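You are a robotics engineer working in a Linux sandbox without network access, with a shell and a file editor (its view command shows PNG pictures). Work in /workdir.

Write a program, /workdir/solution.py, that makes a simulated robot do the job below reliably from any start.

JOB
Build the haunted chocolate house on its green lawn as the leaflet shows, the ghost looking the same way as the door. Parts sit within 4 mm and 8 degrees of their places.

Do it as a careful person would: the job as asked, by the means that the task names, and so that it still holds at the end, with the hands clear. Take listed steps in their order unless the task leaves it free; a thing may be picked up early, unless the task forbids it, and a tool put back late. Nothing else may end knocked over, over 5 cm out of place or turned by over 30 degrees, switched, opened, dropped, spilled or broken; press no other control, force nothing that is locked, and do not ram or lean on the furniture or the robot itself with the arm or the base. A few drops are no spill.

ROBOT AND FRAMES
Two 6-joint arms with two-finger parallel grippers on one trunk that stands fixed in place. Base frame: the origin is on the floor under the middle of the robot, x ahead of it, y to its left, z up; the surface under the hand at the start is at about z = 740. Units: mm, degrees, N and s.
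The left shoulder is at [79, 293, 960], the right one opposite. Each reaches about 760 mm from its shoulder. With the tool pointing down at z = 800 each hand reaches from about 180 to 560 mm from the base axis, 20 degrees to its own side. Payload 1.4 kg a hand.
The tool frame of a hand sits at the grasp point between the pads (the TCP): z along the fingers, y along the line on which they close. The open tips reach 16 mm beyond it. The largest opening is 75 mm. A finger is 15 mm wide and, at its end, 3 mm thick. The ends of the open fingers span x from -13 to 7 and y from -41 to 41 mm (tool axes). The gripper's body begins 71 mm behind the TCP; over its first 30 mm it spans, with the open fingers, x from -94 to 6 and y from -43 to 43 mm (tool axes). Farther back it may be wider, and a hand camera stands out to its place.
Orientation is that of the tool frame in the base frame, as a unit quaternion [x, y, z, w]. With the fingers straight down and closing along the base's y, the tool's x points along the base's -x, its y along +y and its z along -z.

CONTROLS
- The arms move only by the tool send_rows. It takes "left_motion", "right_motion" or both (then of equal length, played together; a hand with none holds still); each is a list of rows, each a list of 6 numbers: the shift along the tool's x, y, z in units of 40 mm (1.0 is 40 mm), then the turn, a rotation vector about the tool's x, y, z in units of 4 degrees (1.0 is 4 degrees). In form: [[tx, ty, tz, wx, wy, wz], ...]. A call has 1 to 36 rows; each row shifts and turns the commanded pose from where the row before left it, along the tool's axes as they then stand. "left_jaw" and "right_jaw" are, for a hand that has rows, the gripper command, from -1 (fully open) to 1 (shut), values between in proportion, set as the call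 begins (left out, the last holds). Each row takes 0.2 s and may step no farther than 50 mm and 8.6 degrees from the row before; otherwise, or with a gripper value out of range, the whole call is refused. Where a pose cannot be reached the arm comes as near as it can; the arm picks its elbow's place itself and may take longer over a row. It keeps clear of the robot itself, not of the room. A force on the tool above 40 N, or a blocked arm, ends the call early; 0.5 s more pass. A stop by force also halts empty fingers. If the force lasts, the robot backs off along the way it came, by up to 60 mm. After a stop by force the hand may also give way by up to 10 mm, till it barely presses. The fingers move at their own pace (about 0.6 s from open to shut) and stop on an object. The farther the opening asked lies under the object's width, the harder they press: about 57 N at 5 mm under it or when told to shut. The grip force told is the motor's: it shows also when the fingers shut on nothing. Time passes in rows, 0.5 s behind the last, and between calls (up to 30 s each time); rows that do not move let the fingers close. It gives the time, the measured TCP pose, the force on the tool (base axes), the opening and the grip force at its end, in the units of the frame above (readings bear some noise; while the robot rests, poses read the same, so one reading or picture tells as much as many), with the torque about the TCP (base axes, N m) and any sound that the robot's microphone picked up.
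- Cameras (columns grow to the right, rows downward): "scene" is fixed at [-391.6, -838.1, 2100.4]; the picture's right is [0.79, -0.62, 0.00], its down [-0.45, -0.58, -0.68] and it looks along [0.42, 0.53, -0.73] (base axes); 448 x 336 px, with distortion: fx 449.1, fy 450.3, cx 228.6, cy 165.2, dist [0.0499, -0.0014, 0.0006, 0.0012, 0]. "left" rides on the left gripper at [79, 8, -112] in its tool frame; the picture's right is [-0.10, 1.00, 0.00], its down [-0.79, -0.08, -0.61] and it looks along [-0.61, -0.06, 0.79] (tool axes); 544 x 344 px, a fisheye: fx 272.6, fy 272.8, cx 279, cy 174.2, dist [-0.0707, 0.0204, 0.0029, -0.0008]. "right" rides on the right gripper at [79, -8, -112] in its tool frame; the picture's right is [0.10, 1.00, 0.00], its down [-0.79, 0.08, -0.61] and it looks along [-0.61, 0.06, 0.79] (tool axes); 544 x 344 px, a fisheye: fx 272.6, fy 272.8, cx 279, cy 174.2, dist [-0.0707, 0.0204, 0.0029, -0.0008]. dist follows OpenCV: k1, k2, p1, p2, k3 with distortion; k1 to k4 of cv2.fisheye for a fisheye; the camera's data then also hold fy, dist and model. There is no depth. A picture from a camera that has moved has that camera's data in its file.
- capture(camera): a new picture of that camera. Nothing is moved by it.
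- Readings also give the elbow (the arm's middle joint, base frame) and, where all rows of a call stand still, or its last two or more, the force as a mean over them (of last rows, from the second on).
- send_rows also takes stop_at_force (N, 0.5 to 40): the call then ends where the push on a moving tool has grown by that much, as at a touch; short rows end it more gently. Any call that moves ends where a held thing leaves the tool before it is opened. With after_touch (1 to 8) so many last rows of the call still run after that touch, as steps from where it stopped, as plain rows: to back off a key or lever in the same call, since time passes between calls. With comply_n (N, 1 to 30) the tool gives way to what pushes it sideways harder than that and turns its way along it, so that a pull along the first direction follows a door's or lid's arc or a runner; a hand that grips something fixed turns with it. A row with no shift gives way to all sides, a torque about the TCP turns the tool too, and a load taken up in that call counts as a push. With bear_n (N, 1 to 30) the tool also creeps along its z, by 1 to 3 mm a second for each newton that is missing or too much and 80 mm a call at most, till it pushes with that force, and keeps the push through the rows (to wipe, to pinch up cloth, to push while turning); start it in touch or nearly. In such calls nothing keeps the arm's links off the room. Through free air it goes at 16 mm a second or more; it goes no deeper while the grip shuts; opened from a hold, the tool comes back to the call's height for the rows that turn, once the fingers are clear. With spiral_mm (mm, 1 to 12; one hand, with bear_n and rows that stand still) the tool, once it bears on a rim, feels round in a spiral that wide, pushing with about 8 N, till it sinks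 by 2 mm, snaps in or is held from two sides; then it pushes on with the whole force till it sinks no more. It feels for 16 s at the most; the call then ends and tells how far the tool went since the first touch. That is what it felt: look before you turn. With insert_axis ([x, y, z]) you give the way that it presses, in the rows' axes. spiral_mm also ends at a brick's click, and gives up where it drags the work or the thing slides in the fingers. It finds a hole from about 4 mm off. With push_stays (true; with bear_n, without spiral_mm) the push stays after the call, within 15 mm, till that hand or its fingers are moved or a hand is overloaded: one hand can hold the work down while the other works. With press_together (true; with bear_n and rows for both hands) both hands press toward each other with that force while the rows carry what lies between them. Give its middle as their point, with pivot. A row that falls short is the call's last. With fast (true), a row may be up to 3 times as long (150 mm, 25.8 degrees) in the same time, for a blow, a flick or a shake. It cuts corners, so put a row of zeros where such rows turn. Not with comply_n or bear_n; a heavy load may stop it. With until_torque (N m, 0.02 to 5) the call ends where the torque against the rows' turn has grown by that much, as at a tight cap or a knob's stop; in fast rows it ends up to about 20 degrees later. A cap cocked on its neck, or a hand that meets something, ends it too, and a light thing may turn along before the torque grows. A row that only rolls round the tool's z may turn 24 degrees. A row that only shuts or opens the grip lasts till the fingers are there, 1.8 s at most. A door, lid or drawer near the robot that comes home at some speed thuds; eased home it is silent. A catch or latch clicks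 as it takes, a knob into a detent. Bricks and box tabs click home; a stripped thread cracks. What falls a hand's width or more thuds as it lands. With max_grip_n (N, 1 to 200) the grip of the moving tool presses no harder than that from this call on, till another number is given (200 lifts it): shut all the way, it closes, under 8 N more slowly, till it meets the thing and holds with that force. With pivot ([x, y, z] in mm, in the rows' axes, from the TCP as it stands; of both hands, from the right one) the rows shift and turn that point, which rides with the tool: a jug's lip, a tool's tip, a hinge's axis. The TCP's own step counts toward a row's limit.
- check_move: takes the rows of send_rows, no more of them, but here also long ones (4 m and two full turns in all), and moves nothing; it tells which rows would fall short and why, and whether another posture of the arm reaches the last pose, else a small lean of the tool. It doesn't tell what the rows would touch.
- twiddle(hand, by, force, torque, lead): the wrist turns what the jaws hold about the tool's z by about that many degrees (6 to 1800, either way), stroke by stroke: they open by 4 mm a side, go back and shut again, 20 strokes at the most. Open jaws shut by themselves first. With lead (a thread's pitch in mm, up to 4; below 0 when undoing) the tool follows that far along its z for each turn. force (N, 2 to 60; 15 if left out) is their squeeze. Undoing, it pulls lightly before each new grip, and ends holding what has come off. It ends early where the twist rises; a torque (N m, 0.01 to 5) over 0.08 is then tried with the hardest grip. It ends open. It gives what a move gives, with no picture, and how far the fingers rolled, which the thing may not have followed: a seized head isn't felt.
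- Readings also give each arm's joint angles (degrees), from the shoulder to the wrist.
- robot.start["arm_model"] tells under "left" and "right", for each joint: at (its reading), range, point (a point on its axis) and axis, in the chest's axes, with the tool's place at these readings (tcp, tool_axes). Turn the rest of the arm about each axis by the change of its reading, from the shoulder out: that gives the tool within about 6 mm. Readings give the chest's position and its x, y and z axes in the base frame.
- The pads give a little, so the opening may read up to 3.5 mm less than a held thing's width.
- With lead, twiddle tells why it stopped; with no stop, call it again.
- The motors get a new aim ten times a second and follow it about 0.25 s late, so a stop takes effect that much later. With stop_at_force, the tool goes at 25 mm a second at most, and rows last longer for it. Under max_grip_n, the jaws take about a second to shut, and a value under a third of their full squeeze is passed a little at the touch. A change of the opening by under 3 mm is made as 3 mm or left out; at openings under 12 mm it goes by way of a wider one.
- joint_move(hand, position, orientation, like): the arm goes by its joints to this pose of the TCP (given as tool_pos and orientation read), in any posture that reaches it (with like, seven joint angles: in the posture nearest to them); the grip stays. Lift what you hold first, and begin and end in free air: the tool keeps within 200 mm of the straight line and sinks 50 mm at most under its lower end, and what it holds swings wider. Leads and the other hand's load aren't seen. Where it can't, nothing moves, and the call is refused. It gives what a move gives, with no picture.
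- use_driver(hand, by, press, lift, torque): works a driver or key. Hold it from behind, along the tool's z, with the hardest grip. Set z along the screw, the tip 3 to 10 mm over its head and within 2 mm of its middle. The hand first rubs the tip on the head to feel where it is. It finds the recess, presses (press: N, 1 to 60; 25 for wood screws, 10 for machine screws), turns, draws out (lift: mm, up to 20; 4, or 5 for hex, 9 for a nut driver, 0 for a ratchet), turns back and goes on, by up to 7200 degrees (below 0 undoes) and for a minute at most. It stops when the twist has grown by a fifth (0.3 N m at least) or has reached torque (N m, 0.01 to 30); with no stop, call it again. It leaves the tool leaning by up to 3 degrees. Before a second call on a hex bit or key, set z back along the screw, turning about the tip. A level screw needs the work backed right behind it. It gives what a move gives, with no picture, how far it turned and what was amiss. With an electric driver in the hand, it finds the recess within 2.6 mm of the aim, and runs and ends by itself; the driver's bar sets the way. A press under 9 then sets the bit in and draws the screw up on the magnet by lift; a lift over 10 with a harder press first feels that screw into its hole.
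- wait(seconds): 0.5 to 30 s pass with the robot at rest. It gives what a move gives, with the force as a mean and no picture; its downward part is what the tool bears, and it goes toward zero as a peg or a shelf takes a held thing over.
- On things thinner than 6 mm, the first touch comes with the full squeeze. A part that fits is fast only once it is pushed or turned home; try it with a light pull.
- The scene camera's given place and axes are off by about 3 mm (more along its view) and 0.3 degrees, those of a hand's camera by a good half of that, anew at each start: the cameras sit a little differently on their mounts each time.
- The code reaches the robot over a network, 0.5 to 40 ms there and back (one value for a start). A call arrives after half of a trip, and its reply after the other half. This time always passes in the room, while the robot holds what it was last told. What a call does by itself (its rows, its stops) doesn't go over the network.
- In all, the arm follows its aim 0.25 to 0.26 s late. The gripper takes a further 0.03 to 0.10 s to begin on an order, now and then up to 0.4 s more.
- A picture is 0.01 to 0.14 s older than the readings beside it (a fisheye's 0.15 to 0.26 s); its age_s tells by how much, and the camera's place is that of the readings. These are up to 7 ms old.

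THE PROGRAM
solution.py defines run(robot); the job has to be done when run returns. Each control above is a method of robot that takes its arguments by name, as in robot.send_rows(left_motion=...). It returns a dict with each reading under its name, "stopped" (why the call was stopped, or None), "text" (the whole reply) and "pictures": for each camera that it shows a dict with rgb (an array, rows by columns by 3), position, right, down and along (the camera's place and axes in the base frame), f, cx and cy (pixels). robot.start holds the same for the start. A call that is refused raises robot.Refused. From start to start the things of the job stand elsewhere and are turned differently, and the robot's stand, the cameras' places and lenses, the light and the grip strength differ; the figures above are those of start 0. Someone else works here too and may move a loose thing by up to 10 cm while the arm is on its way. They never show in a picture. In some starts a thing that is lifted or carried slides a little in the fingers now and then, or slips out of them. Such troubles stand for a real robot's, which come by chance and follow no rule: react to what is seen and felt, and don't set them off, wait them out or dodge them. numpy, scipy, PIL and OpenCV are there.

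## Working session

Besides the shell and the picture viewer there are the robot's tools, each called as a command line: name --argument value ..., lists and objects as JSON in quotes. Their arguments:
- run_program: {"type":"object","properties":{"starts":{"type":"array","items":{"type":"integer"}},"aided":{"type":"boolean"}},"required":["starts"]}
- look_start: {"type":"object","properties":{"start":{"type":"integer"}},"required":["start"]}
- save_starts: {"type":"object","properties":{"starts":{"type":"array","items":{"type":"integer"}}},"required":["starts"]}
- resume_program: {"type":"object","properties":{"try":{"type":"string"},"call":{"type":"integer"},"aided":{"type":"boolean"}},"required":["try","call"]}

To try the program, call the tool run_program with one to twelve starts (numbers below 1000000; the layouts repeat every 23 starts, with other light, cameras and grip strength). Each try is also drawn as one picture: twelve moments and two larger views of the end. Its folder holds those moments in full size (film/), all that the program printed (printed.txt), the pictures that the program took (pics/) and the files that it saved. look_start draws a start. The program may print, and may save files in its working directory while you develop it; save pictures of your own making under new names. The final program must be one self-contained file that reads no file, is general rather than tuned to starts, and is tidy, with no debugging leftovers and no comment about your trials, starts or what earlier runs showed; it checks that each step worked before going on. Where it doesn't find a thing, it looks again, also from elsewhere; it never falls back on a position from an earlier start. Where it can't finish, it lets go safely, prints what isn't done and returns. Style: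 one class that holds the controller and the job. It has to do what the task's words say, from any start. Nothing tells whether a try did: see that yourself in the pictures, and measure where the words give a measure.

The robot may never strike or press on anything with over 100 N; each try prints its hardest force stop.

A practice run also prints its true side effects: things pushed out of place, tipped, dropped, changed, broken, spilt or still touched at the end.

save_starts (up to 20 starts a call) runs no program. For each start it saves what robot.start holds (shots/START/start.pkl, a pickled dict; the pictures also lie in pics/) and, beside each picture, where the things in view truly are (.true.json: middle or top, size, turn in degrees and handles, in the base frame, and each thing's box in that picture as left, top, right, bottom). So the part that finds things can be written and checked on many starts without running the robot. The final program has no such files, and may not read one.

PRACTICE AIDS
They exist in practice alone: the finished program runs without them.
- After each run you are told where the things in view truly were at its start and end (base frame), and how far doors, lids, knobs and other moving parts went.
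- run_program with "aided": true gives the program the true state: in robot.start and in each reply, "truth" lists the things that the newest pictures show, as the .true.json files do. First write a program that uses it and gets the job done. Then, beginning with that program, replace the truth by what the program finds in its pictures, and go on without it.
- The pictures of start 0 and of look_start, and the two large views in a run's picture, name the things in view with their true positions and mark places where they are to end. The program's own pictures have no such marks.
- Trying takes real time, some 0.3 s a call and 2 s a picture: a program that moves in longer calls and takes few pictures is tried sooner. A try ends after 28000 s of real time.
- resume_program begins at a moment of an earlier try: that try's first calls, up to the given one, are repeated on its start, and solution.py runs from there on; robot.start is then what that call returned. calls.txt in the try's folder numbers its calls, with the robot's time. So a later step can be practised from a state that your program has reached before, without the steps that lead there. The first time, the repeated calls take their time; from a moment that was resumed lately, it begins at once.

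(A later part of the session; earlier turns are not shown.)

```bash
cd /workdir && tail -c +21900 src/p4.py
```

```text
tween(seat, part.pose)
            turned = as_step(miss)[3:] * [1, 1, part.kind not in ROUND or part.kind == 'ghost']
            moved = np.maximum(apply(miss, part.shape.middle)[0] - part.shape.middle, (-FAR, -FAR, -1))
            if length(moved) < self.leeway(part) and length(turned) < 5.5:
                return True
        return False

    def stands(self, thing):
        """Poses on the table with free room for a thing and the fingers."""
        headings = range(0, {'ghost': 360, 'door gable': 360}.get(thing.kind, 1 if thing.kind in ROUND else 180), 30)
        poses = np.array([shift(x, y, TABLE) @ turn(Z, heading)
                          for x in range(240, 601, 40) for y in range(-400, 481, 40) for heading in headings])
        return poses[self.table_room(thing, poses, (1, 0.7, 0.35)) > 30]

    def hand_on(self, thing, limit=np.inf):
        """Sets a part down on the table where a hand can take it on to its place within a cost. Returns whether it did."""
        goals = self.goals(thing)
        stands, costs = self.stands(thing), [grasp.cost for grasp in thing.grasps]
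        resting = self.strain(thing, stands)
        there = (resting + self.strain(thing, [self.place(thing)], costs)).min(1)
        ranks = there + (resting + self.strain(thing, goals[:1], self.grasp_costs(thing, goals[0]))).reshape(len(stands), 2, -1).min(2).T
        best = sorted((rank[k], k) for rank in ranks for k in np.argsort(rank)[:6] if rank[k] < HOPELESS)
        for stand in stands[[k for _, k in best]]:
            onward = self.plan(thing, [stand], goals, 6)
            if onward and onward.cost > limit:
                break
            plan = onward and self.plan(thing, [self.place(thing)], self.alike(thing, stand))
            if plan:
                self.take(plan)
                self.put(plan.arm, None, self.alike(thing, stand))
                return True
        return False

    def put(self, arm, base, seats):
        """Puts the held thing on one of these seats; failing that upright on the table, or there as it hangs."""
        thing, seat = arm.held, self.carry(arm, base, seats)
        hanging = DOWN @ thing.pose
        low = apply(hanging, thing.shape.corners)[:, 2].min()
        for attitude in np.eye(4), shift(*-apply(hanging, thing.shape.middle)[0, :2], -low) @ hanging:
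            if seat is None:
                base, stands = None, self.alike(thing, self.stands(thing)[:, None]).reshape(-1, 4, 4) @ attitude
                rooms = joint_room(self.joints_for(arm, stands @ np.linalg.inv(thing.pose)))
                seat = self.carry(arm, None, stands[np.argsort(-rooms)[:60:2]])
        if seat is not None:
            (self.insert if base and thing.kind in FOOT else self.set_down)(arm, base, seat)
            self.let_go(arm, base, seat)
        elif not self.pass_over(arm):
            raise RuntimeError(f'there is no place for the {thing.kind}')

    def drag(self, tray, path):
        """Slides a tray along as much of a path as one hand can, by the web between two holes. Returns whether it did."""
        for count in sorted({int(np.ceil(share * len(path))) for share in (1, 0.8, 0.6, 0.45, 0.3)} - {1}, reverse=True):
            plan = self.plan(tray, path[:count - 1], path[count - 1:count], 5)
            if plan:
                arm = plan.arm
                self.take(plan)
                if tray is self.block:
                    self.mind_block()
                tools = path[:count] @ np.linalg.inv(tray.pose)
                tools[:, 2, 3] = self.place(arm.tool)[2, 3] + 1
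                postures = np.vstack([self.posture(arm), self.joints_for(arm, tools[1:])])
                try:
                    lag = self.play(arm, self.paced(arm, postures, 0.3), pressing=True)
                    if length(lag[:3]) > 5:
                        self.slide(arm, shift(*tools[-1, :3, :3] @ -lag[:3] * [1, 1, 0]) @ tools[-1], 0.3, pressing=True)
                finally:
                    if arm.held:
                        self.let_go(arm)
                return True
        tray.attempts += len(path) > 1
        return False

    def shift_lawn(self, staying=-DRAG_COST):
        """Drags the lawn if the steps left are much easier elsewhere. Returns whether it did."""
        blocks = np.array([shift(-pull) @ self.block.pose for pull in (0, 50, 100)])

        def cost_at(lawns):
            apart = [distances([(self.block.shape, block)], apply(lawns, rim(self.lawn.shape) + [0, 0, 9])).min(1) for block in blocks]
            return (self.effort(lawns, blocks) + [0, DRAG_COST, DRAG_COST + 0.5] + HOPELESS * (np.transpose(apart) < [0, 12, 12])).min(1)

        return self.drag(self.lawn, self.drag_path(self.lawn, cost_at, staying))

    def mind_block(self):
        """Notes where the block stands before the hands first move it."""
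        if self.block_home is None:
            self.block_home = self.place(self.block)

    def draw_block_near(self):
        """Drags the block to where the gables are within reach. Returns whether it did."""
        return self.drag(self.block, self.drag_path(self.block, lambda blocks: self.effort([self.lawn.pose], blocks)[0]))

    def put_block_back(self):
        """Drags the block back if it stands far from where it stood. Returns whether it did."""
        def away(poses):
            return length(apply(poses, rim(self.block.shape)) - apply(self.block_home, rim(self.block.shape))).mean(-1)

        return (self.block_home is not None and away(self.block.pose) > 30
                and self.drag(self.block, self.drag_path(self.block, lambda blocks: away(blocks) / 4)))

    def fetch_early(self):
        """Brings a loose part nearer if the house would later bar the way to it. Returns whether it did."""
        memory, barred = self.remember(), None
        for part in self.parts:
            if part.parent is None and part.pose is not None and not part.attempts:
                barred = barred if self.plan(part, [part.pose], [part.pose], 6) else part
            part.parent, part.pose = part.base, self.seats(part)[0]
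        self.restore(memory)
        if barred:
            barred.attempts += 1
        return barred and self.known(barred.base) and self.hand_on(barred)

    def ease(self, part, cost):
        """Moves the block, the lawn or a part itself so that its step costs less. Returns whether it did."""
        if part.kind in LOOSE:
            eased = self.hand_on(part, cost - HANDING_ON)
        else:
            eased = (part.parent is self.block and self.draw_block_near() or self.shift_lawn()
                     or self.hand_on(part, cost - 2 * HANDING_ON))
        return eased or cost == np.inf and self.shift_lawn(HOPELESS)

    def pass_on(self, arm):
        """Goes on with a part that a hand still holds. One that the other hand keeps missing is laid back."""
        part = arm.held
        if part.misses >= 2 and part.origin:
            self.put(arm, None, [self.place(part.origin[0]) @ part.origin[1]])
        elif not (arm.grasp.pinch and self.pass_over(arm)):
            unsure = part.kind == 'ghost' and part.face.max() < 0.5
            self.put(arm, part.base, [] if unsure else self.seats(part))

    def recover(self, part, plan):
        """Picks up a fallen part, by the given plan if there is no pinch, or else pushes it into the open."""
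        plan = self.rescue(part) or plan
        if plan:
            self.take(plan)
            part.face = np.zeros(len(FACINGS))
            return
        plan = self.freeing(part)
        if not plan:
            part.misses += 1
            raise RuntimeError(f'no hand can pick up the {part.kind}')
        self.shove(plan)

    def advance(self, part):
        """Does the next move that brings a part nearer to its place."""
        arm = self.holder()
        for thing in (self.lawn,) if arm else (self.lawn, part if self.astray(part) else self.root(part)):
            if (thing.pose is None or thing.missed or self.astray(thing)) and not self.find(thing):
                part.attempts += 5
                raise RuntimeError(f'the {thing.kind} is not to be seen')
        if arm:
            return self.pass_on(arm)
        for thing in self.things:
            if thing.parent is None and thing.missed:
                self.find(thing)
        for cover in self.parts:
            if cover.kind == COVERS.get(part.kind) and cover.parent is cover.base and part.parent is part.base:
                return self.hand_on(cover)
        upright, bare = self.upright(part), len(self.family(self.lawn)) == 1
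        if upright and bare and (self.shift_lawn() or self.fetch_early()):
            return
        if upright and 'gable' not in part.kind and self.put_block_back():
            return
        if part.kind == 'ghost' and upright:
            self.find_face(part)
        plan = (upright or part.kind != 'ghost') and self.plan(part, [self.place(part)], self.goals(part))
        cost = plan.cost if plan else np.inf
        if not upright and cost > AWKWARD + 4:
            self.recover(part, plan)
        elif not (upright and cost > AWKWARD and self.ease(part, cost)):
            if not plan:
                raise RuntimeError(f'no hand can bring the {part.kind} to its place')
            self.take(plan)
            self.put(plan.arm, part.base, self.seats(part))

    def parts_left(self):
        return [part for part in self.parts if not self.seated(part)]

    def check_house(self):
        """Measures the finished house anew: every part, and the way that the ghost looks."""
        for part in self.parts:
            self.loosen(part, self.slack(part) / 25)
        self.inspect(self.parts)
        if self.ghost.parent is self.lawn:
            self.ghost.face *= 0.3 / max(self.ghost.face.max(), 0.3)
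            self.find_face(self.ghost)

    def attempt(self, action, *arguments):
        """Does something that may go wrong; then the hands stop pressing. Returns whether it went well."""
        try:
            action(*arguments)
            return True
        except (RuntimeError, ValueError, self.robot.Refused) as trouble:
            print('Trouble:', trouble)
        for arm in self.arms.values():
            if length(between(arm.command, self.read_tool(arm.hand))[:3, 3]) > 6 and action != self.relax:
                self.attempt(self.relax, arm)
        return False

    def clear_hands(self):
        """Sets down what the hands still hold and takes them out of the way."""
        for arm in self.arms.values():
            if arm.held:
                self.put(arm, None, [])
        for arm in sorted(self.arms.values(), key=lambda arm: arm is not self.watcher):
            self.park(arm)

    def build(self):
        self.attempt(self.survey)
        for _ in range(5):
            while self.parts_left() and self.parts_left()[0].attempts < ATTEMPTS:
                part = self.parts_left()[0]
                part.attempts += 1
                self.attempt(self.advance, part)
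            if self.parts_left() or self.attempt(self.check_house) and not self.parts_left():
                break
        any(self.attempt(self.clear_hands) for _ in range(3))
        if self.parts_left():
            print('Not done:', ', '.join(part.kind for part in self.parts_left()))


def run(robot):
    Builder(robot).build()
```

```bash
cd /workdir && cat rp.py && cat rpa.sh && cat rpc.py && cat res.sh && cat ed.py && ls runs | tail -30
```

```text
# replay the estimation of insertions: rp.py KIND4 RUN...   env MODE
from lk import *
import re
Dev.say=lambda *a:None
H={'side':32,'moon':59,'door':59,'tomb':22,'towe':59,'spir':32,'ghos':29,'pump':23}
class RR:
    Refused=ValueError
    def __init__(s,run):
        s.start=pickle.load(open('shots/19/start.pkl','rb'));s.log={c[0]:c for c in pickle.load(open(f'runs/{run}/calls.pkl','rb'))}
        caps=[n for n,c in s.log.items() if c[1]=='capture'];s.files=dict(zip(caps,pics(run)[-len(caps):]))
    def capture(s,camera):
        s.n+=1;c=s.log[s.n];assert c[2]['camera']==camera
        d=json.load(open(s.files[s.n][:-4]+'.json'));d['rgb']=np.array(Image.open(s.files[s.n]).convert('RGB'))
        return dict(c[3],pictures={camera:d})
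kind=sys.argv[1];E=[]
for run in sys.argv[2:]:
    r=RR(run)
    for ck in sorted(glob.glob(f'runs/{run}/ck*_watch.pkl')):
        b=Dev(Proxy(r));b.resume(ck);b.checkpoint=lambda t:None;b.look=lambda a,trusting=False:Builder.look(b,a,trusting)
        arm=b.holder();th=arm.held
        if th.kind[:4]!=kind: continue
        if th.kind[:4]==kind and len(E)>int(os.environ.get('MAX',999)): continue
        r.n=b.robot.n;b.robot=r;base=th.base;b.watcher=b.arms[OTHER[arm.hand]];out=[];count=0;first=True
        while count<int(os.environ.get('N',14)):
            c=r.log.get(r.n+1)
            if not c: break
            if c[1]=='capture':
                want=[b.watcher.hand,arm.hand] if b.watcher else [arm.hand]
                if [r.log[r.n+1+k][2].get('camera') for k in range(len(want))]!=want: break
                if first and os.environ.get('J'): b.loosen(th,b.slack(th))
                b.resting=True;b.look_holding(arm);count+=1;first=False
                T=r.log[r.n][3]['truth'];ts=sorted([t for t in T if kind in t['name']],key=lambda t:length(t['centre']-b.place(th)[:3,3]-[0,0,H[kind]]))
                la=[t for t in T if 'lawn' in t['name']]
                if ts and la:
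                    est=apply(between(b.lawn.pose,b.place(th)),np.array([0,0,H[kind]]))[0]
                    tr=apply(np.linalg.inv(shift(*la[0]['centre'][:2],TABLE)@turn(Z,la[0]['yaw'])),np.array(ts[0]['centre'],float))[0]
                    out.append(est-tr)
            else:
                r.n+=1
                if not first and c[1]=='send_rows' and (arm.hand+'_motion' not in c[2] or arm.hand+'_jaw' in c[2] or len(c[2][arm.hand+'_motion'])>20): break
                b.take_readings(c[3])
                if not first and c[1]=='send_rows' and len(c[2][arm.hand+'_motion']) in (13,10):
                    b.loosen(arm.tool,spread(*JOLT*float(os.environ.get('J',0))));b.nudged(base)
        out=np.array(out)
        if len(out): E+=list(out);print(run[4:],os.path.basename(ck)[2:5],'y',out[:,1].round(0).astype(int),'z',out[:,2].round(0).astype(int),'tilt %.1f'%as_step(th.pose@arm.grasp.pose)[4],flush=True)
E=np.array(E);print('rms',np.sqrt((E**2).mean(0)).round(2),'>2:',(abs(E)>2).mean(0).round(2),len(E))
#!/bin/bash
# rpa.sh TAG : replay all kinds
cd /workdir; R=$(cd runs; ls -d ${RUNS:-028_* 027_*})
for k in ${KINDS:-side moon door tomb towe spir ghos pump}; do N=${N:-8} python3 rp.py $k $R | sed "s/^/$k /"; done > /tmp/rp_$1.txt 2>&1
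# compare replays: rpc.py TAG TAG..
import sys,re,numpy as np
D=[]
for t in sys.argv[1:]:
    d={}
    for l in open(f'/tmp/rp_{t}.txt'):
        m=re.match(r'(\w+) start(\d+) (\d+) y \[(.*?)\] z \[(.*?)\]',l)
        if m: d[m.group(1,2,3)]=np.array([m.group(4).split(),m.group(5).split()],int)
    D.append(d)
keys=[k for k in D[0] if all(k in d for d in D) and min(abs(d[k]).max() for d in D)<15]
for kind in dict.fromkeys(k[0] for k in keys):
    print(kind,[(np.sqrt((np.hstack([d[k] for k in keys if k[0]==kind])**2).mean(1)).round(2).tolist(),sum(abs(d[k]).max()>2 for k in keys if k[0]==kind).item()) for d in D],sum(k[0]==kind for k in keys))
for k in keys:
    m=[int(abs(d[k]).max()) for d in D]
    if max(m)>3: print(*k,m,end='; ')
#!/bin/bash
# ./res.sh RUN CKNAME [python statement run after resuming]
cd /workdir; ls runs/$1/$2* | head -3
f=$(ls /workdir/runs/$1/$2* | head -1)
printf 'def main(b):\n    b.resume("%s")\n    %s\n    b.build()\n' "$f" "${3:-pass}" > /tmp/xres.py
./build.sh dev /tmp/xres.py && python3 -c "import ast;ast.parse(open('solution.py').read())"
class F:
    def __init__(s,name): s.f=f'/workdir/src/{name}.py' if '.' not in name else name;s.p=open(s.f).read()
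    def sub(s,a,b):
        assert s.p.count(a)==1,(a,s.p.count(a));s.p=s.p.replace(a,b);open(s.f,'w').write(s.p);return s
    def cut(s,a,b,new):
        i=s.p.index(a);j=s.p.index(b,i);s.p=s.p[:i]+new+s.p[j:];open(s.f,'w').write(s.p);return s
028_start54
028_start59
028_start60
028_start62
028_start67
029_start62
030_start55
030_start56
030_start57
030_start58
030_start61
030_start63
030_start64
030_start66
030_start68
030_start69
030_start70
030_start71
031_start72
031_start73
031_start74
031_start75
031_start76
031_start77
031_start78
031_start79
031_start80
031_start81
031_start82
031_start83
```

```bash
cd /workdir && export OMP_NUM_THREADS=1 OPENBLAS_NUM_THREADS=1; cp -r src old/src_c17; ./build.sh dev; cat src/dev.py; cat lk.py; ls runs/031_start80 | grep ck | tr '\n' ' '
```

```text
# ================================================================ development add-on
import pickle, time, traceback, os
np.set_printoptions(precision=1, suppress=True, linewidth=200)


_print = print
def print(*a, **k):
    if LOG: 
        with open('log.txt', 'a') as f: _print(*a, file=f)
    else: _print(*a, **k)
LOG = False


class Proxy:
    def __init__(s, robot, n=0):
        s.r, s.start, s.Refused, s.n, s.log, s.truth = robot, robot.start, robot.Refused, n, [], None

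    def __getattr__(s, name):
        def call(**k):
            reply = getattr(s.r, name)(**k)
            s.n += 1
            s.truth = reply.get('truth', s.truth)
            s.log.append((s.n, name, k, {a: b for a, b in reply.items() if a != 'pictures'}))
            return reply
        return call


def draw(view, scale=2):
    im = cv2.resize((255 * (view.rgb[:, :, ::-1] / 255.) ** .75).astype(np.uint8), None, fx=scale, fy=scale, interpolation=cv2.INTER_CUBIC)
    for line, m, q, left in getattr(view, 'fits', []):
        for u, n, mm, qq, l in zip(line.pixels, line.normals, m, q, left):
            p = ((u + (mm - l) * n + .5) * scale - .5)
            c = (0, 255, 0) if qq > .12 and abs(l) < 1 else (0, 255, 255) if qq > .12 else (0, 0, 255)
            cv2.circle(im, (int(round(p[0] * 4)), int(round(p[1] * 4))), 4, c, -1, cv2.LINE_AA, 2)
    return im


class Dev(Builder):
    def say(s, *a):
        print('[%d %.1f]' % (s.robot.n, s.reply['t']), *a, flush=True)

    def checkpoint(s, tag):
        state = {k: v for k, v in vars(s).items() if k not in ('robot', 'reply')}
        state['reply'] = {k: v for k, v in s.reply.items() if k != 'pictures'}
        shapes = [t.shape for t in s.things]
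        for t in s.things: t.shape = None
        pickle.dump(state, open('ck%03d_%s.pkl' % (s.robot.n, tag), 'wb'))
        for t, shape in zip(s.things, shapes): t.shape = shape

    def resume(s, path):
        vars(s).update(pickle.load(open(path, 'rb')))
        for t in s.things:
            t.shape = MODELS[t.kind]
            for k, v in dict(dropped=None, origin=None, misses=0, halts=0, doubt=1.0).items(): vars(t).setdefault(k, v)
            if len(t.face) != len(FACINGS): t.face = t.face.repeat(2)
        s.roof, s.tower, s.ghost = (next(p for p in s.parts if p.kind == k) for k in ('roof', 'tower', 'ghost'))
        s.robot.n = int(os.path.basename(path)[2:].split('_')[0])

    def survey(s):
        if s.lawn.pose is None:
            super().survey()
            s.say('EDGE %.0f' % s.edge)
            s.checkpoint('survey')

    def play(s, arm, postures, gap=None, pressing=False, **options):
        try:
            lag = super().play(arm, postures, gap, pressing, **options)
        except RuntimeError:
            s.say('STOP', arm.hand, s.reply[arm.hand + '_contact_force'], s.reply[arm.hand + '_joint angles'], str(s.reply.get('stopped'))[:200])
            raise
        h = arm.hand
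        s.say('  play', h[0], len(postures), 'gap %.1f' % arm.gap, 'lag', s.read_tool(h)[:3, :3] @ lag[:3], lag[3:], 'F', s.reply[h + '_contact_force'],
              [l for l in s.reply['text'].split('\n') if 'sound' in l.lower() or 'short' in l.lower() or 'heard' in l.lower()] or '')
        return lag

    def make_view(s, arm, picture):
        if s.robot.n: s.checkpoint('look')
        return super().make_view(arm, picture)

    def look(s, arm, trusting=False):
        t = time.time()
        view = super().look(arm, trusting)
        cv2.imwrite('ov%03d.jpg' % s.robot.n, draw(view))
        s.say('  look', arm.hand[0], ' '.join('%s%s:%.0f/%d' % ('!' * bool(th.missed), th.kind[:4], 100 * th.support, th.shown) for th in s.things if th.shown and th.kind not in ('leaflet', 'fingertips')), '%.1fs' % (time.time() - t))
        for hand in s.arms.values():
            th = hand.held
            if th:
                ok = getattr(s, 'aim', None) and s.known(s.aim[0])
                s.say('    in hand', as_step(th.pose @ hand.grasp.pose), *(['to seat', as_step(between(s.place(s.aim[0]) @ s.aim[1], s.place(th)))] if ok else []))
        return view

    def seek(s, thing, views):
        t, s.trusts = time.time(), []
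        found = super().seek(thing, views)
        s.say('seek', thing.kind, ' '.join('%.2f' % v for v in s.trusts), found and as_step(thing.pose), '%.1fs' % (time.time() - t))
        return found

    def confirm(s, thing, views):
        support = super().confirm(thing, views)
        if len(views) > 1 or thing.dropped is None: s.trusts.append(support)
        return support

    def rescue(s, thing):
        t = time.time()
        s.checkpoint('rescue')
        plan = super().rescue(thing)
        s.say('RESCUE', thing.kind, plan and plan.cost, '%.1fs' % (time.time() - t))
        return plan

    def shove(s, plan):
        s.say('SHOVE', plan.thing.kind, plan.arm.hand, plan.push, as_step(plan.start))
        return super().shove(plan)

    def find(s, thing):
        s.say('FIND', thing.kind, thing.missed, thing.misses, thing.dropped)
        return super().find(thing)

    def lies_shown(s, thing, views):
        out = super().lies_shown(thing, views)
        s.scores = [g[0] for g in out]
        s.say('  colours', thing.kind, '%.2f' % s.scores[0], apply(out[0][1], thing.shape.middle)[0])
        return out

    def seek_fallen(s, thing, views):
        t, s.trusts = time.time(), []
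        found = super().seek_fallen(thing, views)
        s.say('seek fallen', thing.kind, ' '.join('%.2f' % v for v in s.scores), '|', ' '.join('%.2f' % v for v in s.trusts),
              found and (apply(thing.pose, thing.shape.middle)[0], 'tilt %.0f' % np.degrees(np.arccos(thing.pose[2, 2].clip(-1, 1)))), '%.1fs' % (time.time() - t),
              [(t['centre'], t['tilt']) for t in s.robot.truth or [] if thing.kind in t['name']])
        return found

    def take(s, plan):
        g = plan.grasp.pose
        s.aim = None
        s.say('TAKE', plan.thing.kind, plan.arm.hand, 'lean %.0f' % (np.degrees(np.arccos(-g[2, 2])) * np.sign(g[2, 0])), g[:3, 3], 'w', plan.grasp.width, 'gap', plan.gap, 'pinch' * plan.grasp.pinch, 'sink' * bool(plan.grasp.sink), 'over' * bool(s.holder()), 'cost %.1f' % plan.cost)
        return super().take(plan)

    def advance(s, thing):
        if len(s.parts) - len(s.parts_left()) >= getattr(s, 'until', 99): raise SystemError('enough')
        s.checkpoint('advance')
        super().advance(thing)
        if thing.parent is thing.base: s.tell_seat('PLACED', thing)

    def tell_seat(s, word, thing):
        seat = min(s.seats(thing), key=lambda seat: length(as_step(between(seat, thing.pose))[3:]))
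        s.say(word, thing.kind, as_step(between(seat, thing.pose)), s.seated(thing))
        if word == 'PLACED': s.tell_truth(thing)

    def check_house(s):
        s.checkpoint('check')
        s.say('CHECK')
        super().check_house()
        for thing in s.parts:
            if thing.parent is thing.base: s.tell_seat('  final', thing)

    def attempt(s, action, *arguments):
        def logged(*a):
            try: action(*a)
            except (ValueError, s.robot.Refused): print(traceback.format_exc()); raise
        return super().attempt(action if action == s.relax else logged, *arguments)

    def tell_truth(s, thing):
        T = s.robot.truth or []
        for lawn in [t for t in T if 'lawn' in t['name']]:
            pose = shift(*lawn['centre'][:2], TABLE) @ turn(Z, lawn['yaw'])
            for t in T:
                if thing.kind in t['name']:
                    p = apply(np.linalg.inv(pose), np.array(t['centre'], float))[0]
                    if abs(p[0]) < 150 and abs(p[1]) < 110:
                        s.say('   truth', t['name'], p, '%.1f' % ((t['yaw'] - lawn['yaw'] + 180) % 360 - 180), t['foot_top_z'])

    def drag(s, tray, path):
        if len(path) > 1:
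            s.checkpoint('drag')
            s.say('DRAG', tray.kind, as_step(path[0])[[0, 1, 5]], '->', as_step(path[-1])[[0, 1, 5]], len(path))
        done = super().drag(tray, path)
        if len(path) > 1: s.say('DRAGGED', done, as_step(tray.pose), tray.missed)
        return done

    def watch(s, arm, goal, ways):
        s.checkpoint('watch')
        t = time.time()
        super().watch(arm, goal, ways)
        if s.watcher:
            d = s.place(s.watcher.camera)[:3, 3] - apply(goal, arm.held.shape.middle)[0]
            s.say('  watch from %.0f side %.2f up %.2f' % (length(d), abs(unit(d) @ (goal @ np.linalg.inv(arm.held.pose))[:3, 1]), unit(d)[2]), '%.1fs' % (time.time() - t))
        else: s.say('NO WATCHER')

    def inspect(s, parts, view=None):
        super().inspect(parts, view)
        s.say('  inspected', ' '.join('%s%s:%.0f/%d' % ('!' * bool(th.missed), th.kind[:4], 100 * th.support, th.shown) for th in parts))

    def calibrate(s, view):
        super().calibrate(view)
        s.say('camera', view.arm.hand, (view.arm.camera.pose @ np.linalg.inv(view.arm.mount))[:3, 3], '%.2f' % s.tips.support)

    def insert(s, arm, base, seat):
        s.aim = base, seat
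        s.checkpoint('insert')
        s.say('INSERT', arm.held.kind)
        return super().insert(arm, base, seat)

    def set_down(s, arm, base, seat):
        s.aim = base, seat
        s.checkpoint('setdown')
        s.say('SET DOWN', arm.held.kind)
        return super().set_down(arm, base, seat)


def main(b):
    b.build()


def run(robot):
    global LOG
    LOG = True
    proxy = Proxy(robot)
    if len(robot.start.get('pictures') or {}) < 2:
        proxy.start = pickle.load(open('/workdir/shots/19/start.pkl', 'rb'))
    b = Dev(proxy)
    b.reply = robot.start
    t = time.time()
    try:
        main(b)
    except SystemError:
        pass
    except Exception:
        print(traceback.format_exc())
    _print('real %.0f s, cpu %.0f s, sim %.0f s, left %d' % (time.time() - t, time.process_time(), b.reply['t'], len(b.parts_left())))
    pickle.dump(b.robot.log, open('calls.pkl', 'wb'))
# offline replay of one look: python3 lk.py RUN N [x0 y0 x1 y1 scale]
import pickle,sys,json,glob
src=''.join(open(f'src/{f}.py').read() for f in ('p1','p2','p3','p4','dev'))
open('/tmp/sol_lk.py','w').write(src); exec(compile(src,'/tmp/sol_lk.py','exec'))
from PIL import Image
def pics(run): return sorted(glob.glob(f'runs/{run}/pics/*.png'),key=lambda f:int(os.path.basename(f).split('_')[0]))
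def picture(run,n):
    log=pickle.load(open(f'runs/{run}/calls.pkl','rb'))
    caps=[c for c in log if c[1]=='capture']
    k=[c[0] for c in caps].index(n); cam=caps[k][2]['camera']
    files=pics(run)
    files=files[len(files)-len(caps):]
    d=json.load(open(files[k][:-4]+'.json')); d['rgb']=np.array(Image.open(files[k]).convert('RGB'))
    last=[c for c in log if c[0]<n and c[1]!='capture']
    return cam,d,(last[-1][3] if last else None),caps[k][3]
class R:
    Refused=ValueError
    def __init__(s,run,n):
        s.cam,s.pic,s.last,s.cap=picture(run,n)
        s.start=pickle.load(open('shots/19/start.pkl','rb'))
    def capture(s,camera): return dict(s.cap,pictures={camera:s.pic})
def load(run,n):
    r=R(run,n);b=Dev(Proxy(r));b.resume(f'runs/{run}/ck{n:03d}_look.pkl');b.robot.n=n-1;b.reply=r.last or b.reply;b.checkpoint=lambda t:None
    return b,b.arms[r.cam]
if __name__=='__main__':
    run,n=sys.argv[1],int(sys.argv[2]);b,arm=load(run,n)
    os.chdir('/tmp');view=b.look(arm)
    a=[int(v) for v in sys.argv[3:]] or [0,0,544,344,2]
    k=a[4];im=draw(view,k)[a[1]*k:a[3]*k,a[0]*k:a[2]*k]
    if len(sys.argv)>3:
        view.fits=[];im=np.hstack([im,draw(view,k)[a[1]*k:a[3]*k,a[0]*k:a[2]*k]])
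    cv2.imwrite('/tmp/lk.png',im)
ck004_look.pkl ck007_look.pkl ck010_look.pkl ck013_look.pkl ck017_look.pkl ck020_look.pkl ck023_look.pkl ck026_advance.pkl ck026_drag.pkl ck026_look.pkl ck026_survey.pkl ck029_look.pkl ck032_look.pkl ck035_look.pkl ck044_advance.pkl ck044_drag.pkl ck044_look.pkl ck047_look.pkl ck050_look.pkl ck053_look.pkl ck061_advance.pkl ck061_look.pkl ck064_look.pkl ck067_look.pkl ck070_look.pkl ck073_watch.pkl ck076_look.pkl ck077_insert.pkl ck077_look.pkl ck080_look.pkl ck081_look.pkl ck084_look.pkl ck085_look.pkl ck088_look.pkl ck089_look.pkl ck094_advance.pkl ck094_look.pkl ck098_look.pkl ck101_look.pkl ck104_look.pkl ck107_watch.pkl ck110_look.pkl ck111_insert.pkl ck111_look.pkl ck114_look.pkl ck115_look.pkl ck118_look.pkl ck119_look.pkl ck122_look.pkl ck123_look.pkl ck128_advance.pkl ck128_drag.pkl ck128_look.pkl ck132_look.pkl ck135_look.pkl ck138_look.pkl ck141_look.pkl ck148_advance.pkl ck148_look.pkl ck151_look.pkl ck154_look.pkl ck157_look.pkl ck160_watch.pkl ck163_look.pkl ck164_insert.pkl ck164_look.pkl ck167_look.pkl ck168_look.pkl ck171_look.pkl ck172_look.pkl ck175_look.pkl ck176_look.pkl ck181_advance.pkl ck181_look.pkl ck185_look.pkl ck188_look.pkl ck191_look.pkl ck194_watch.pkl ck197_look.pkl ck198_insert.pkl ck198_look.pkl ck201_look.pkl ck202_look.pkl ck205_look.pkl ck206_look.pkl ck209_look.pkl ck210_look.pkl ck213_look.pkl ck214_look.pkl ck217_look.pkl ck218_look.pkl ck221_look.pkl ck222_look.pkl ck226_look.pkl ck227_look.pkl ck230_look.pkl ck231_look.pkl ck234_look.pkl ck235_look.pkl ck238_look.pkl ck239_look.pkl ck242_look.pkl ck243_look.pkl ck246_look.pkl ck247_look.pkl ck250_look.pkl ck251_look.pkl ck255_look.pkl ck256_look.pkl ck259_look.pkl ck260_look.pkl ck263_look.pkl ck264_look.pkl ck267_look.pkl ck268_look.pkl ck271_look.pkl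 ck272_look.pkl ck275_look.pkl ck276_look.pkl ck279_look.pkl ck280_look.pkl ck284_look.pkl ck285_look.pkl ck288_look.pkl ck289_look.pkl ck292_look.pkl ck293_look.pkl ck296_look.pkl ck297_look.pkl ck300_look.pkl ck301_look.pkl ck304_look.pkl ck305_look.pkl ck308_look.pkl ck309_look.pkl ck312_look.pkl ck313_look.pkl ck316_look.pkl ck317_look.pkl ck321_look.pkl ck322_look.pkl ck325_look.pkl ck326_look.pkl ck329_look.pkl ck330_look.pkl ck333_look.pkl ck334_look.pkl ck337_look.pkl ck338_look.pkl ck341_look.pkl ck342_look.pkl ck345_look.pkl ck346_look.pkl ck350_look.pkl ck351_advance.pkl ck351_look.pkl ck353_advance.pkl ck356_watch.pkl ck359_look.pkl ck360_insert.pkl ck360_look.pkl ck363_look.pkl ck364_look.pkl ck367_look.pkl ck368_look.pkl ck371_look.pkl ck372_look.pkl ck375_look.pkl ck376_look.pkl ck379_look.pkl ck380_look.pkl ck383_look.pkl ck384_look.pkl ck388_look.pkl ck389_look.pkl ck392_look.pkl ck393_look.pkl ck396_look.pkl ck397_look.pkl ck400_look.pkl ck401_look.pkl ck404_look.pkl ck405_look.pkl ck408_look.pkl ck409_look.pkl ck412_look.pkl ck413_look.pkl ck416_look.pkl ck417_look.pkl ck420_look.pkl ck421_look.pkl ck425_advance.pkl ck425_drag.pkl ck429_look.pkl ck432_look.pkl ck435_look.pkl ck438_look.pkl ck441_look.pkl ck448_advance.pkl ck448_drag.pkl ck448_look.pkl ck451_look.pkl ck454_look.pkl ck457_look.pkl ck460_look.pkl ck467_advance.pkl ck467_look.pkl ck471_look.pkl ck474_look.pkl ck477_look.pkl ck480_watch.pkl ck483_look.pkl ck484_look.pkl ck484_setdown.pkl ck487_look.pkl ck488_look.pkl ck491_look.pkl ck492_look.pkl ck495_look.pkl ck496_look.pkl ck499_look.pkl ck500_look.pkl ck503_look.pkl ck504_look.pkl ck507_look.pkl ck508_look.pkl ck511_look.pkl ck512_look.pkl ck517_advance.pkl ck517_look.pkl ck521_look.pkl ck524_look.pkl ck527_look.pkl ck530_watch.pkl ck533_look.pkl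 ck534_insert.pkl ck534_look.pkl ck537_look.pkl ck538_look.pkl ck541_look.pkl ck542_look.pkl ck545_look.pkl ck546_look.pkl ck549_look.pkl ck550_look.pkl ck553_look.pkl ck554_look.pkl ck557_look.pkl ck558_look.pkl ck562_look.pkl ck563_look.pkl ck566_look.pkl ck567_look.pkl ck570_look.pkl ck571_look.pkl ck574_look.pkl ck575_look.pkl ck578_look.pkl ck579_look.pkl ck584_look.pkl ck588_advance.pkl ck588_look.pkl ck591_look.pkl ck594_look.pkl ck597_look.pkl ck600_watch.pkl ck603_look.pkl ck604_insert.pkl ck604_look.pkl ck607_look.pkl ck608_look.pkl ck611_look.pkl ck612_look.pkl ck615_look.pkl ck616_look.pkl ck620_look.pkl ck621_look.pkl ck624_look.pkl ck625_look.pkl ck628_look.pkl ck629_look.pkl ck633_look.pkl ck634_look.pkl ck637_look.pkl ck638_look.pkl ck641_look.pkl ck642_look.pkl ck645_look.pkl ck646_look.pkl ck649_look.pkl ck650_look.pkl ck655_look.pkl ck659_advance.pkl ck659_look.pkl ck663_look.pkl ck666_look.pkl ck669_look.pkl ck672_watch.pkl ck675_look.pkl ck676_insert.pkl ck676_look.pkl ck679_look.pkl ck680_look.pkl ck683_look.pkl ck684_look.pkl ck687_look.pkl ck688_look.pkl ck693_look.pkl ck697_look.pkl ck701_advance.pkl ck701_look.pkl ck704_look.pkl ck707_look.pkl ck710_look.pkl ck713_watch.pkl ck716_look.pkl ck717_insert.pkl ck717_look.pkl ck720_look.pkl ck721_look.pkl ck724_look.pkl ck725_look.pkl ck728_look.pkl ck729_look.pkl ck732_look.pkl ck733_look.pkl ck738_look.pkl ck742_advance.pkl ck742_look.pkl ck745_look.pkl ck748_look.pkl ck751_look.pkl ck754_watch.pkl ck757_look.pkl ck758_insert.pkl ck758_look.pkl ck761_look.pkl ck762_look.pkl ck765_look.pkl ck766_look.pkl ck769_look.pkl ck770_look.pkl ck773_look.pkl ck774_look.pkl ck777_look.pkl ck778_look.pkl ck781_look.pkl ck782_look.pkl ck787_look.pkl ck791_advance.pkl ck791_look.pkl ck794_look.pkl ck797_look.pkl ck800_look.pkl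 ck803_watch.pkl ck806_look.pkl ck807_insert.pkl ck807_look.pkl ck810_look.pkl ck811_look.pkl ck814_look.pkl ck815_look.pkl ck818_look.pkl ck819_look.pkl ck823_look.pkl ck824_look.pkl ck827_look.pkl ck828_look.pkl ck831_look.pkl ck832_look.pkl ck835_look.pkl ck836_look.pkl ck839_look.pkl ck840_look.pkl ck843_look.pkl ck844_look.pkl ck849_check.pkl ck849_look.pkl ck853_look.pkl ck856_look.pkl ck859_look.pkl ck862_look.pkl ck865_look.pkl 
```

```bash
cd /workdir && export OMP_NUM_THREADS=1 OPENBLAS_NUM_THREADS=1; python3 - <<'E'
p=open('rp.py').read()
if 'TIGHT' not in p:
    p=p.replace("        r.n=b.robot.n;b.robot=r;","""        if os.environ.get('TIGHT'):
            sy,sr,ky,kr=map(float,os.environ['TIGHT'].split(','))
            g=arm.grasp;loose=np.array([1,0,1,g.pinch,1,th.kind in ROUND or g.pinch])
            th.pose=as_pose(as_step(th.pose@g.pose)*loose)@np.linalg.inv(g.pose);ax=adjoint(np.linalg.inv(th.pose))
            b.renew(th,ax*loose@np.linalg.inv(ax),ax@spread(0,sy,0,sr,0,sr)@ax.T)
            def slack(thing,b=b):
                if b.in_hand(thing):
                    axes=adjoint(np.linalg.inv(thing.pose))
                    return axes@spread(1.5,ky,1.5,kr,4,kr)@axes.T+spread(0,0,4,0,0,0)*1
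                return Builder.slack(b,thing)
            b.slack=slack
        r.n=b.robot.n;b.robot=r;""")
    p=p.replace("'tilt %.1f'%as_step(th.pose@arm.grasp.pose)[4]","as_step(th.pose@arm.grasp.pose)")
    open('rp.py','w').write(p)
E
R="031_start78 031_start79 031_start80 031_start81 031_start82 031_start83 031_start72 031_start73 031_start75 031_start77"
(python3 rp.py door $R > /tmp/d0.txt 2>&1 &) ; TIGHT=0.15,0.2,0.05,0.05 python3 rp.py door $R > /tmp/d1.txt 2>&1; sleep 5; cat /tmp/d0.txt /tmp/d1.txt
```

```text
start78 207 y [-1 -1  0  0 -1] z [ 1  0  0  0 -1] [ 0.  -0.2  0.8  0.4 -0.3  0.5]
start79 161 y [-1 -1 -1 -1 -1] z [-1 -1 -1 -1 -1] [-1.1  0.1  5.8  0.  -2.2 -0.1]
start80 194 y [-1 -1 -1 -1 -1 -2 -1 -1 -2 -2 -2 -2 -2 -2] z [1 0 0 0 0 0 0 0 0 0 0 0 0 0] [ 0.6 -1.8  1.   1.5 -2.2  2.5]
start80 356 y [-4 -3 -3 -2 -3 -2 -3 -3 -3 -3 -3 -3 -4 -4] z [0 0 0 0 0 0 0 0 0 0 0 0 0 0] [ 0.5 -2.4  1.   2.2 -3.3  3.5]
start81 186 y [-1  0  0 -1 -1] z [-1  0  0 -1  0] [-2.   0.3  1.4 -0.2 -0.5 -0.1]
start82 243 y [ 0  0  0 -1] z [ 0  0 -1 -1] [-0.3  0.3 -0.2 -0.2 -0.2 -0.2]
start83 181 y [-1  0 -1  0] z [ 0 -1 -1  0] [-0.5  0.   0.7 -0.1 -0.7  0. ]
start72 195 y [ 0 -1  0  0 -1  0 -1] z [0 2 1 0 0 0 0] [-0.5 -0.6  4.5  0.6 -1.4  1. ]
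start73 215 y [-1  0  0  0  0  0] z [0 0 0 0 0 0] [-0.2 -0.7 -0.7  0.2 -0.8  0.6]
start75 164 y [-1  0  0  0  0] z [-1  0  0 -1  0] [ 0.4  0.2  0.1 -0.  -0.2 -0. ]
start77 189 y [0 0 0 1 0] z [-1 -2 -2 -1 -1] [ 5.3  0.2 17.7 -0.5 -0.2 -0.1]
rms [0.6 1.6 0.6] >2: [0.  0.2 0. ] 74
start78 207 y [-1 -1  0  0 -1] z [ 1  0  0  0 -1] [-0.  -0.   1.   0.2 -0.3  0.2]
start79 161 y [-1 -1 -1 -1 -1] z [-1 -1 -1 -1 -1] [-1.   0.   5.9  0.  -2.2 -0. ]
start80 194 y [-1  0  0  0  0 -1  0  0 -1 -1 -1 -1 -1 -1] z [ 0  0  0 -1  0  0 -1  0  0  0 -1 -1 -1 -1] [ 0.6 -0.4  1.5  0.6 -2.1  0.9]
start80 356 y [-1 -1  0  0  0  0  0 -1  0  0  0  0 -1 -1] z [-1 -1 -1 -1 -1 -1 -2 -2 -2 -1 -2 -1 -2 -2] [ 1.  -0.   2.9  0.2 -2.7  0.2]
start81 186 y [ 0  0  0 -1  0] z [-1  0  0 -1  0] [-2.   0.1  1.2 -0.1 -0.5  0. ]
start82 243 y [ 0  0  0 -1] z [ 0 -1 -1 -1] [-0.3  0.1 -0.3 -0.1 -0.2 -0.1]
start83 181 y [ 0  0 -1  0] z [ 0 -1 -1 -1] [-0.5 -0.   0.7 -0.  -0.7  0. ]
start72 195 y [ 0  0  0  0 -1  0  0] z [0 1 1 1 0 0 0] [-0.4 -0.2  4.6  0.2 -1.4  0.4]
start73 215 y [-1 -1  0  0  0  0] z [0 0 0 0 0 0] [-0.4 -0.2 -0.5  0.1 -0.8  0.3]
start75 164 y [0 0 0 0 0] z [ 0  0  0 -1  0] [ 0.5  0.  -0.1  0.  -0.2  0.1]
start77 189 y [0 0 0 0 0] z [-1 -2 -1 -1 -1] [ 5.3  0.1 17.6 -0.3 -0.2 -0. ]
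rms [0.7 0.6 0.8] >2: [0. 0. 0.] 74
```

```bash
cd /workdir && export OMP_NUM_THREADS=1 OPENBLAS_NUM_THREADS=1; export RUNS="031_* 030_*"; (KINDS="side moon door tomb towe spir ghos pump" ./rpa.sh base &) ; TIGHT=0.15,0.2,0.05,0.05 KINDS="side moon door tomb towe spir ghos pump" timeout 570 ./rpa.sh tight; grep rms /tmp/rp_base.txt /tmp/rp_tight.txt
```

```text
/tmp/rp_base.txt:side rms [0.7 0.7 0.8] >2: [0. 0. 0.] 276
/tmp/rp_base.txt:moon rms [0.9 0.6 1.1] >2: [0. 0. 0.] 139
/tmp/rp_base.txt:door rms [0.6 1.  0.6] >2: [0.  0.1 0. ] 130
/tmp/rp_tight.txt:side rms [0.5 0.6 0.8] >2: [0. 0. 0.] 276
/tmp/rp_tight.txt:moon rms [0.9 0.5 1.1] >2: [0. 0. 0.] 139
/tmp/rp_tight.txt:door rms [0.7 0.6 0.7] >2: [0. 0. 0.] 130
```

```bash
cd /workdir && export OMP_NUM_THREADS=1 OPENBLAS_NUM_THREADS=1; ps aux | grep rp.py | head -3; cp /tmp/rp_tight.txt /tmp/rp_tight0.txt; export RUNS="031_* 030_*"; (TIGHT=0.15,0.2,0.05,0.05 KINDS="tomb towe spir ghos pump" nohup ./rpa.sh tight2 >/dev/null 2>&1 &) ; awk -F'[][ ]+' '$2>=421 && $2<=520' runs/031_start80/log.txt | cut -c1-170 | grep -v play | head -70
```

```text
agent    19558  0.0  0.0   4320  2676 ?        S    23:32   0:00 grep rp.py
[421 517.4]   look l lawn:92/201 side:76/84 side:56/52 door:56/104 moon:27/117 2.9s
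[421 517.4]     in hand [ 0.7 -1.9  0.9  1.8 -3.6  2.9] to seat [ 0.5 -2.2  0.3 -0.4 -0.2 -1.2]
[424 522.0] STOP left [-0.7, -0.4, -0.5] [19.4, 39.0, 0.0, 70.5, 60.5, 81.2, -68.5] None
[425 523.3] DRAG block [468.4 426.8 -28.3] -> [ 548.4  406.8 -108.3] 9
[425 523.3] TAKE block left lean 0 [ -3.7 -24.   26.5] w 39 gap 44.0    cost 8.3
[429 532.1]   look l lawn:97/101 tomb:83/41 tomb:85/26 side:100/1 side:67/6 door:100/27 roof:100/34 spir:78/18 pump:78/18 3.3s
[432 535.1]   look l lawn:97/105 tomb:83/48 tomb:79/24 side:0/1 side:75/4 door:88/24 roof:100/13 spir:85/20 pump:91/11 3.0s
[435 537.4]   look l lawn:98/105 tomb:79/48 tomb:83/23 side:0/1 side:100/6 door:96/23 roof:100/14 spir:84/19 pump:91/11 3.4s
[438 539.7]   look l lawn:96/78 tomb:77/47 tomb:82/22 side:100/4 door:76/29 roof:93/14 spir:85/20 pump:91/11 3.2s
[441 542.4]   look l lawn:99/79 tomb:78/51 tomb:71/24 side:100/1 side:75/4 door:87/23 roof:67/15 spir:88/17 pump:100/10 4.0s
[448 555.8]   look l lawn:96/45 tomb:94/31 tomb:80/30 4.1s
[448 555.8] DRAGGED True [526.4 406.7 740.   -0.   -0.  -98. ] False
[448 555.8] DRAG block [526.4 406.7 -98. ] -> [ 566.4  406.7 -108. ] 3
[448 555.8] TAKE block left lean -16 [  4.5 -24.   27.9] w 39 gap 44.0    cost 7.9
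[451 563.0]   look l tomb:82/38 tomb:96/46 3.5s
[454 565.7]   look l tomb:86/43 tomb:94/54 3.3s
[457 567.8]   look l tomb:82/38 tomb:91/54 3.5s
[460 570.3]   look l tomb:79/34 tomb:95/58 4.0s
[467 578.8]   look l tomb:86/36 tomb:89/44 2.4s
[467 578.8] DRAGGED True [ 565.6  409.4  740.     0.     0.  -107.5] False
[467 578.8] TAKE roof right lean -48 [ 0.  0. 86.] w 26.5 gap 50.5    cost 10.5
[471 588.3]   look r lawn:90/94 side:53/15 side:94/32 door:95/22 moon:21/29 roof:96/75 3.9s
[474 591.4]   look r lawn:84/93 side:100/9 side:93/30 door:100/24 moon:29/28 roof:93/151 2.6s
[477 594.5]   look r lawn:100/52 side:100/8 side:93/29 door:100/27 moon:24/29 roof:79/182 spir:89/18 3.2s
[481 606.7]   watch from 439 side 0.92 up 0.38 6.2s
[483 607.7]   look l lawn:92/142 side:92/13 side:0/2 door:45/44 moon:35/26 roof:87/130 towe:88/16 spir:100/18 ghos:94/16 pump:89/18 4.2s
[483 607.7]     in hand [ 3.3  0.  -0.  -0.   1.4  0.5]
[484 607.7]   look r tomb:100/5 tomb:100/6 roof:92/238 2.7s
[484 607.7]     in hand [ 1.2  0.  -0.9 -0.1  0.2 -0. ]
[484 607.7] SET DOWN roof
[487 611.4]   look l lawn:87/143 side:92/13 door:41/41 moon:29/7 roof:76/119 towe:94/16 spir:100/18 ghos:92/13 pump:89/18 3.1s
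[487 611.4]     in hand [ 1.3  0.  -0.7 -0.1  0.7 -0. ] to seat [-2.6  4.1 12.3  0.7  0.9  0. ]
[488 611.4]   look r lawn:100/5 tomb:100/9 tomb:100/9 door:90/20 roof:82/234 2.1s
[488 611.4]     in hand [ 1.6  0.1 -1.7 -0.2  0.3 -0.1] to seat [-3.2  3.3 12.3  0.5  0.7  0.1]
[491 614.4]   look l lawn:87/141 side:100/11 door:40/42 moon:40/5 roof:78/114 towe:100/16 spir:94/18 ghos:85/13 pump:89/18 3.7s
[491 614.4]     in hand [ 1.8  0.  -1.6 -0.2  0.6 -0.1] to seat [-2.3  2.3  2.5  0.4  0.6  0.2]
[492 614.4]   look r lawn:100/13 tomb:89/9 tomb:100/10 door:75/20 roof:76/230 2.9s
[492 614.4]     in hand [ 1.7  0.  -2.  -0.3  0.3 -0.1] to seat [-2.5  1.9  2.5  0.3  0.4  0.3]
[495 617.2]   look l lawn:92/143 side:82/11 door:39/38 moon:60/5 roof:73/110 towe:88/16 spir:94/18 ghos:92/13 pump:89/18 4.1s
[495 617.2]     in hand [ 1.7  0.  -2.  -0.3  0.4 -0.1] to seat [ 0.7 -0.8  4.1 -0.1  0.1  0.3]
[496 617.2]   look r lawn:100/9 tomb:100/9 tomb:100/9 door:68/25 roof:75/228 2.4s
[496 617.2]     in hand [ 1.8 -0.  -2.1 -0.3  0.2 -0.1] to seat [ 0.3 -1.3  4.  -0.1 -0.   0.3]
[499 620.0]   look l lawn:90/143 side:100/10 door:53/36 moon:40/5 roof:82/105 towe:88/16 spir:100/18 ghos:85/13 pump:89/18 3.4s
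[499 620.0]     in hand [ 2.1  0.  -1.8 -0.3  0.4 -0.1] to seat [-0.1  0.8  1.5  0.4  0.2 -0.1]
[500 620.0]   look r lawn:100/12 tomb:100/9 tomb:100/9 door:68/28 roof:80/230 2.4s
[500 620.0]     in hand [ 1.8  0.  -2.1 -0.4  0.2 -0.1] to seat [-0.4  0.3  1.5  0.3  0.1 -0. ]
[503 622.7]   look l lawn:87/142 side:83/12 door:38/42 moon:40/5 roof:76/107 towe:94/16 spir:100/18 ghos:92/13 pump:89/18 3.6s
[503 622.7]     in hand [ 1.8  0.  -2.1 -0.4  0.5 -0.1] to seat [-0.3  1.3  4.2  0.1  0.  -0.1]
[504 622.7]   look r lawn:100/7 tomb:100/9 tomb:100/9 door:71/24 roof:78/230 2.1s
[504 622.7]     in hand [ 1.8 -0.  -2.2 -0.5  0.3 -0.1] to seat [-0.7  0.8  4.1  0.1 -0.1 -0. ]
[507 625.4]   look l lawn:86/139 side:82/11 door:36/36 moon:40/5 roof:78/106 towe:100/16 spir:94/18 ghos:92/13 pump:89/18 4.0s
[507 625.4]     in hand [ 1.2 -0.  -2.5 -0.4  0.2 -0.1] to seat [ 0.5 -0.4  4.5 -0.3 -0.  -0. ]
[508 625.4]   look r lawn:100/7 tomb:100/9 tomb:100/10 door:67/24 roof:80/233 2.2s
[508 625.4]     in hand [ 1.7 -0.  -2.1 -0.5  0.2 -0.1] to seat [ 0.5 -0.5  4.2 -0.2 -0.2 -0. ]
[511 628.1]   look l lawn:85/140 side:70/10 door:42/36 moon:40/5 roof:85/110 towe:94/16 spir:94/18 ghos:92/13 pump:89/18 3.9s
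[511 628.1]     in hand [ 1.6 -0.  -2.1 -0.5  0.5 -0.1] to seat [ 0.3  0.4  0.2 -0.  -0.  -0.2]
[512 628.1]   look r lawn:100/11 tomb:100/9 tomb:100/10 door:67/27 roof:81/227 2.5s
[512 628.1]     in hand [ 1.7 -0.1 -2.1 -0.6  0.3 -0.1] to seat [ 0.2  0.2  0.2 -0.  -0.1 -0. ]
[517 633.6]   look l lawn:86/139 side:30/10 door:44/36 moon:40/5 roof:84/81 towe:94/16 spir:94/18 ghos:85/13 pump:89/18 3.0s
[517 633.6]   inspected roof:84/81
[517 633.6] PLACED roof [-0.2  0.5 -0.3 -0.2  0.1 -0.1] True
[517 633.6]    truth purple roof [-24.3  21.9 112. ] -1.0 [806.0, 898.0]
[517 633.6] TAKE tower right lean -32 [  0.   0. 100.] w 40 gap 64.0    cost 7.1
```

```bash
cd /workdir && export OMP_NUM_THREADS=1 OPENBLAS_NUM_THREADS=1; cat > a.py <<'E'
from lk import *
Dev.say=lambda *a:None
for n in (421,471,474,477,483):
    b,arm=load('031_start80',n)
    os.chdir('/tmp');view=b.look(arm);os.chdir('/workdir')
    for p in b.parts[:4]:
        if p.parent is b.lawn:
            s0=p.support
            b.track(view,p)
            seat=min(b.seats(p), key=lambda seat: length(as_step(between(seat, p.pose))[3:]))
            print(n,p.kind,'%.2f -> %.2f/%d'%(s0,p.support,p.shown),as_step(between(seat,p.pose)),b.seated(p))
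E
python3 a.py; python3 tw.py 031_start80 415 486 gable; python3 tw.py 031_start80 415 425 side
```

```text
421 side wall 0.75 -> 0.71/84 [-0.2  0.2 -0.4  0.   0.1  0.2] True
421 side wall 0.58 -> 0.67/46 [-0.5  0.8  0.4  1.7  0.2  0.7] True
421 moon gable 0.27 -> 0.85/111 [ 0.8 -0.4 -0.3 -8.5  0.2  0.3] False
471 side wall 0.47 -> 0.50/14 [-0.2  0.2 -0.4  0.   0.1  0.2] True
471 side wall 0.97 -> 0.94/33 [-0.4  0.3 -0.5 -0.3  0.3  0.7] True
471 moon gable 0.21 -> 0.97/32 [ 0.2 -0.4  0.9 -8.4 -0.   0.3] False
471 door gable 1.00 -> 1.00/29 [-0.1  0.3  0.   0.   0.3  0.1] True
474 side wall 1.00 -> 0.00/0 [-0.2  0.2 -0.4  0.   0.1  0.2] True
474 side wall 0.93 -> 0.97/30 [-0.4  0.3 -0.5 -0.3  0.3  0.7] True
474 moon gable 0.29 -> 0.97/30 [ 0.2 -0.4  0.6 -8.5 -0.   0.3] False
474 door gable 1.00 -> 1.00/31 [-0.1  0.3  0.1  0.1  0.2  0.2] True
477 side wall 1.00 -> 0.00/0 [-0.2  0.2 -0.4  0.   0.1  0.2] True
477 side wall 0.90 -> 1.00/29 [-0.8  0.5  0.3 -1.6  0.3  0.7] True
477 moon gable 0.24 -> 0.97/31 [ 0.2 -0.4  0.7 -8.5 -0.4  0.4] False
477 door gable 0.97 -> 0.97/34 [-0.1  0.3  0.1  0.   0.2  0.2] True
483 side wall 0.92 -> 0.92/13 [-0.2  0.2 -0.4  0.   0.1  0.2] True
483 side wall 0.00 -> 0.00/0 [-0.4  0.3 -0.5 -0.3  0.3  0.7] True
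483 moon gable 0.35 -> 0.83/29 [ 0.4 -1.  -1.3 -8.4  0.9  0.7] False
483 door gable 0.32 -> 0.60/40 [ 0.5 -0.5 -2.   0.1  0.7  0.3] True
416 ([-24.8, 70.4], 6.0, 0, 8) ([-25.3, -18.6], 10.0, 1, 0)
417 ([-24.8, 71.4], 6.0, 0, 9) ([-25.3, -18.6], 9.0, 1, 0)
420 ([-24.8, 71.4], 6.0, 0, 9) ([-24.3, -18.6], 6.0, 1, 1)
421 ([-24.8, 71.4], 6.0, 0, 8) ([-24.3, -18.6], 6.0, 1, 1)
429 ([-23.5, 71.9], 6.0, 0, 8) ([-24.6, -18.2], 6.0, 0, 0)
416 ([26.4, 22.5], 6.0, -89, 0) ([-75.6, 21.3], 6.0, -89, 0)
420 ([26.4, 22.5], 6.0, -89, 0) ([-75.6, 22.3], 6.0, -89, 0)
```

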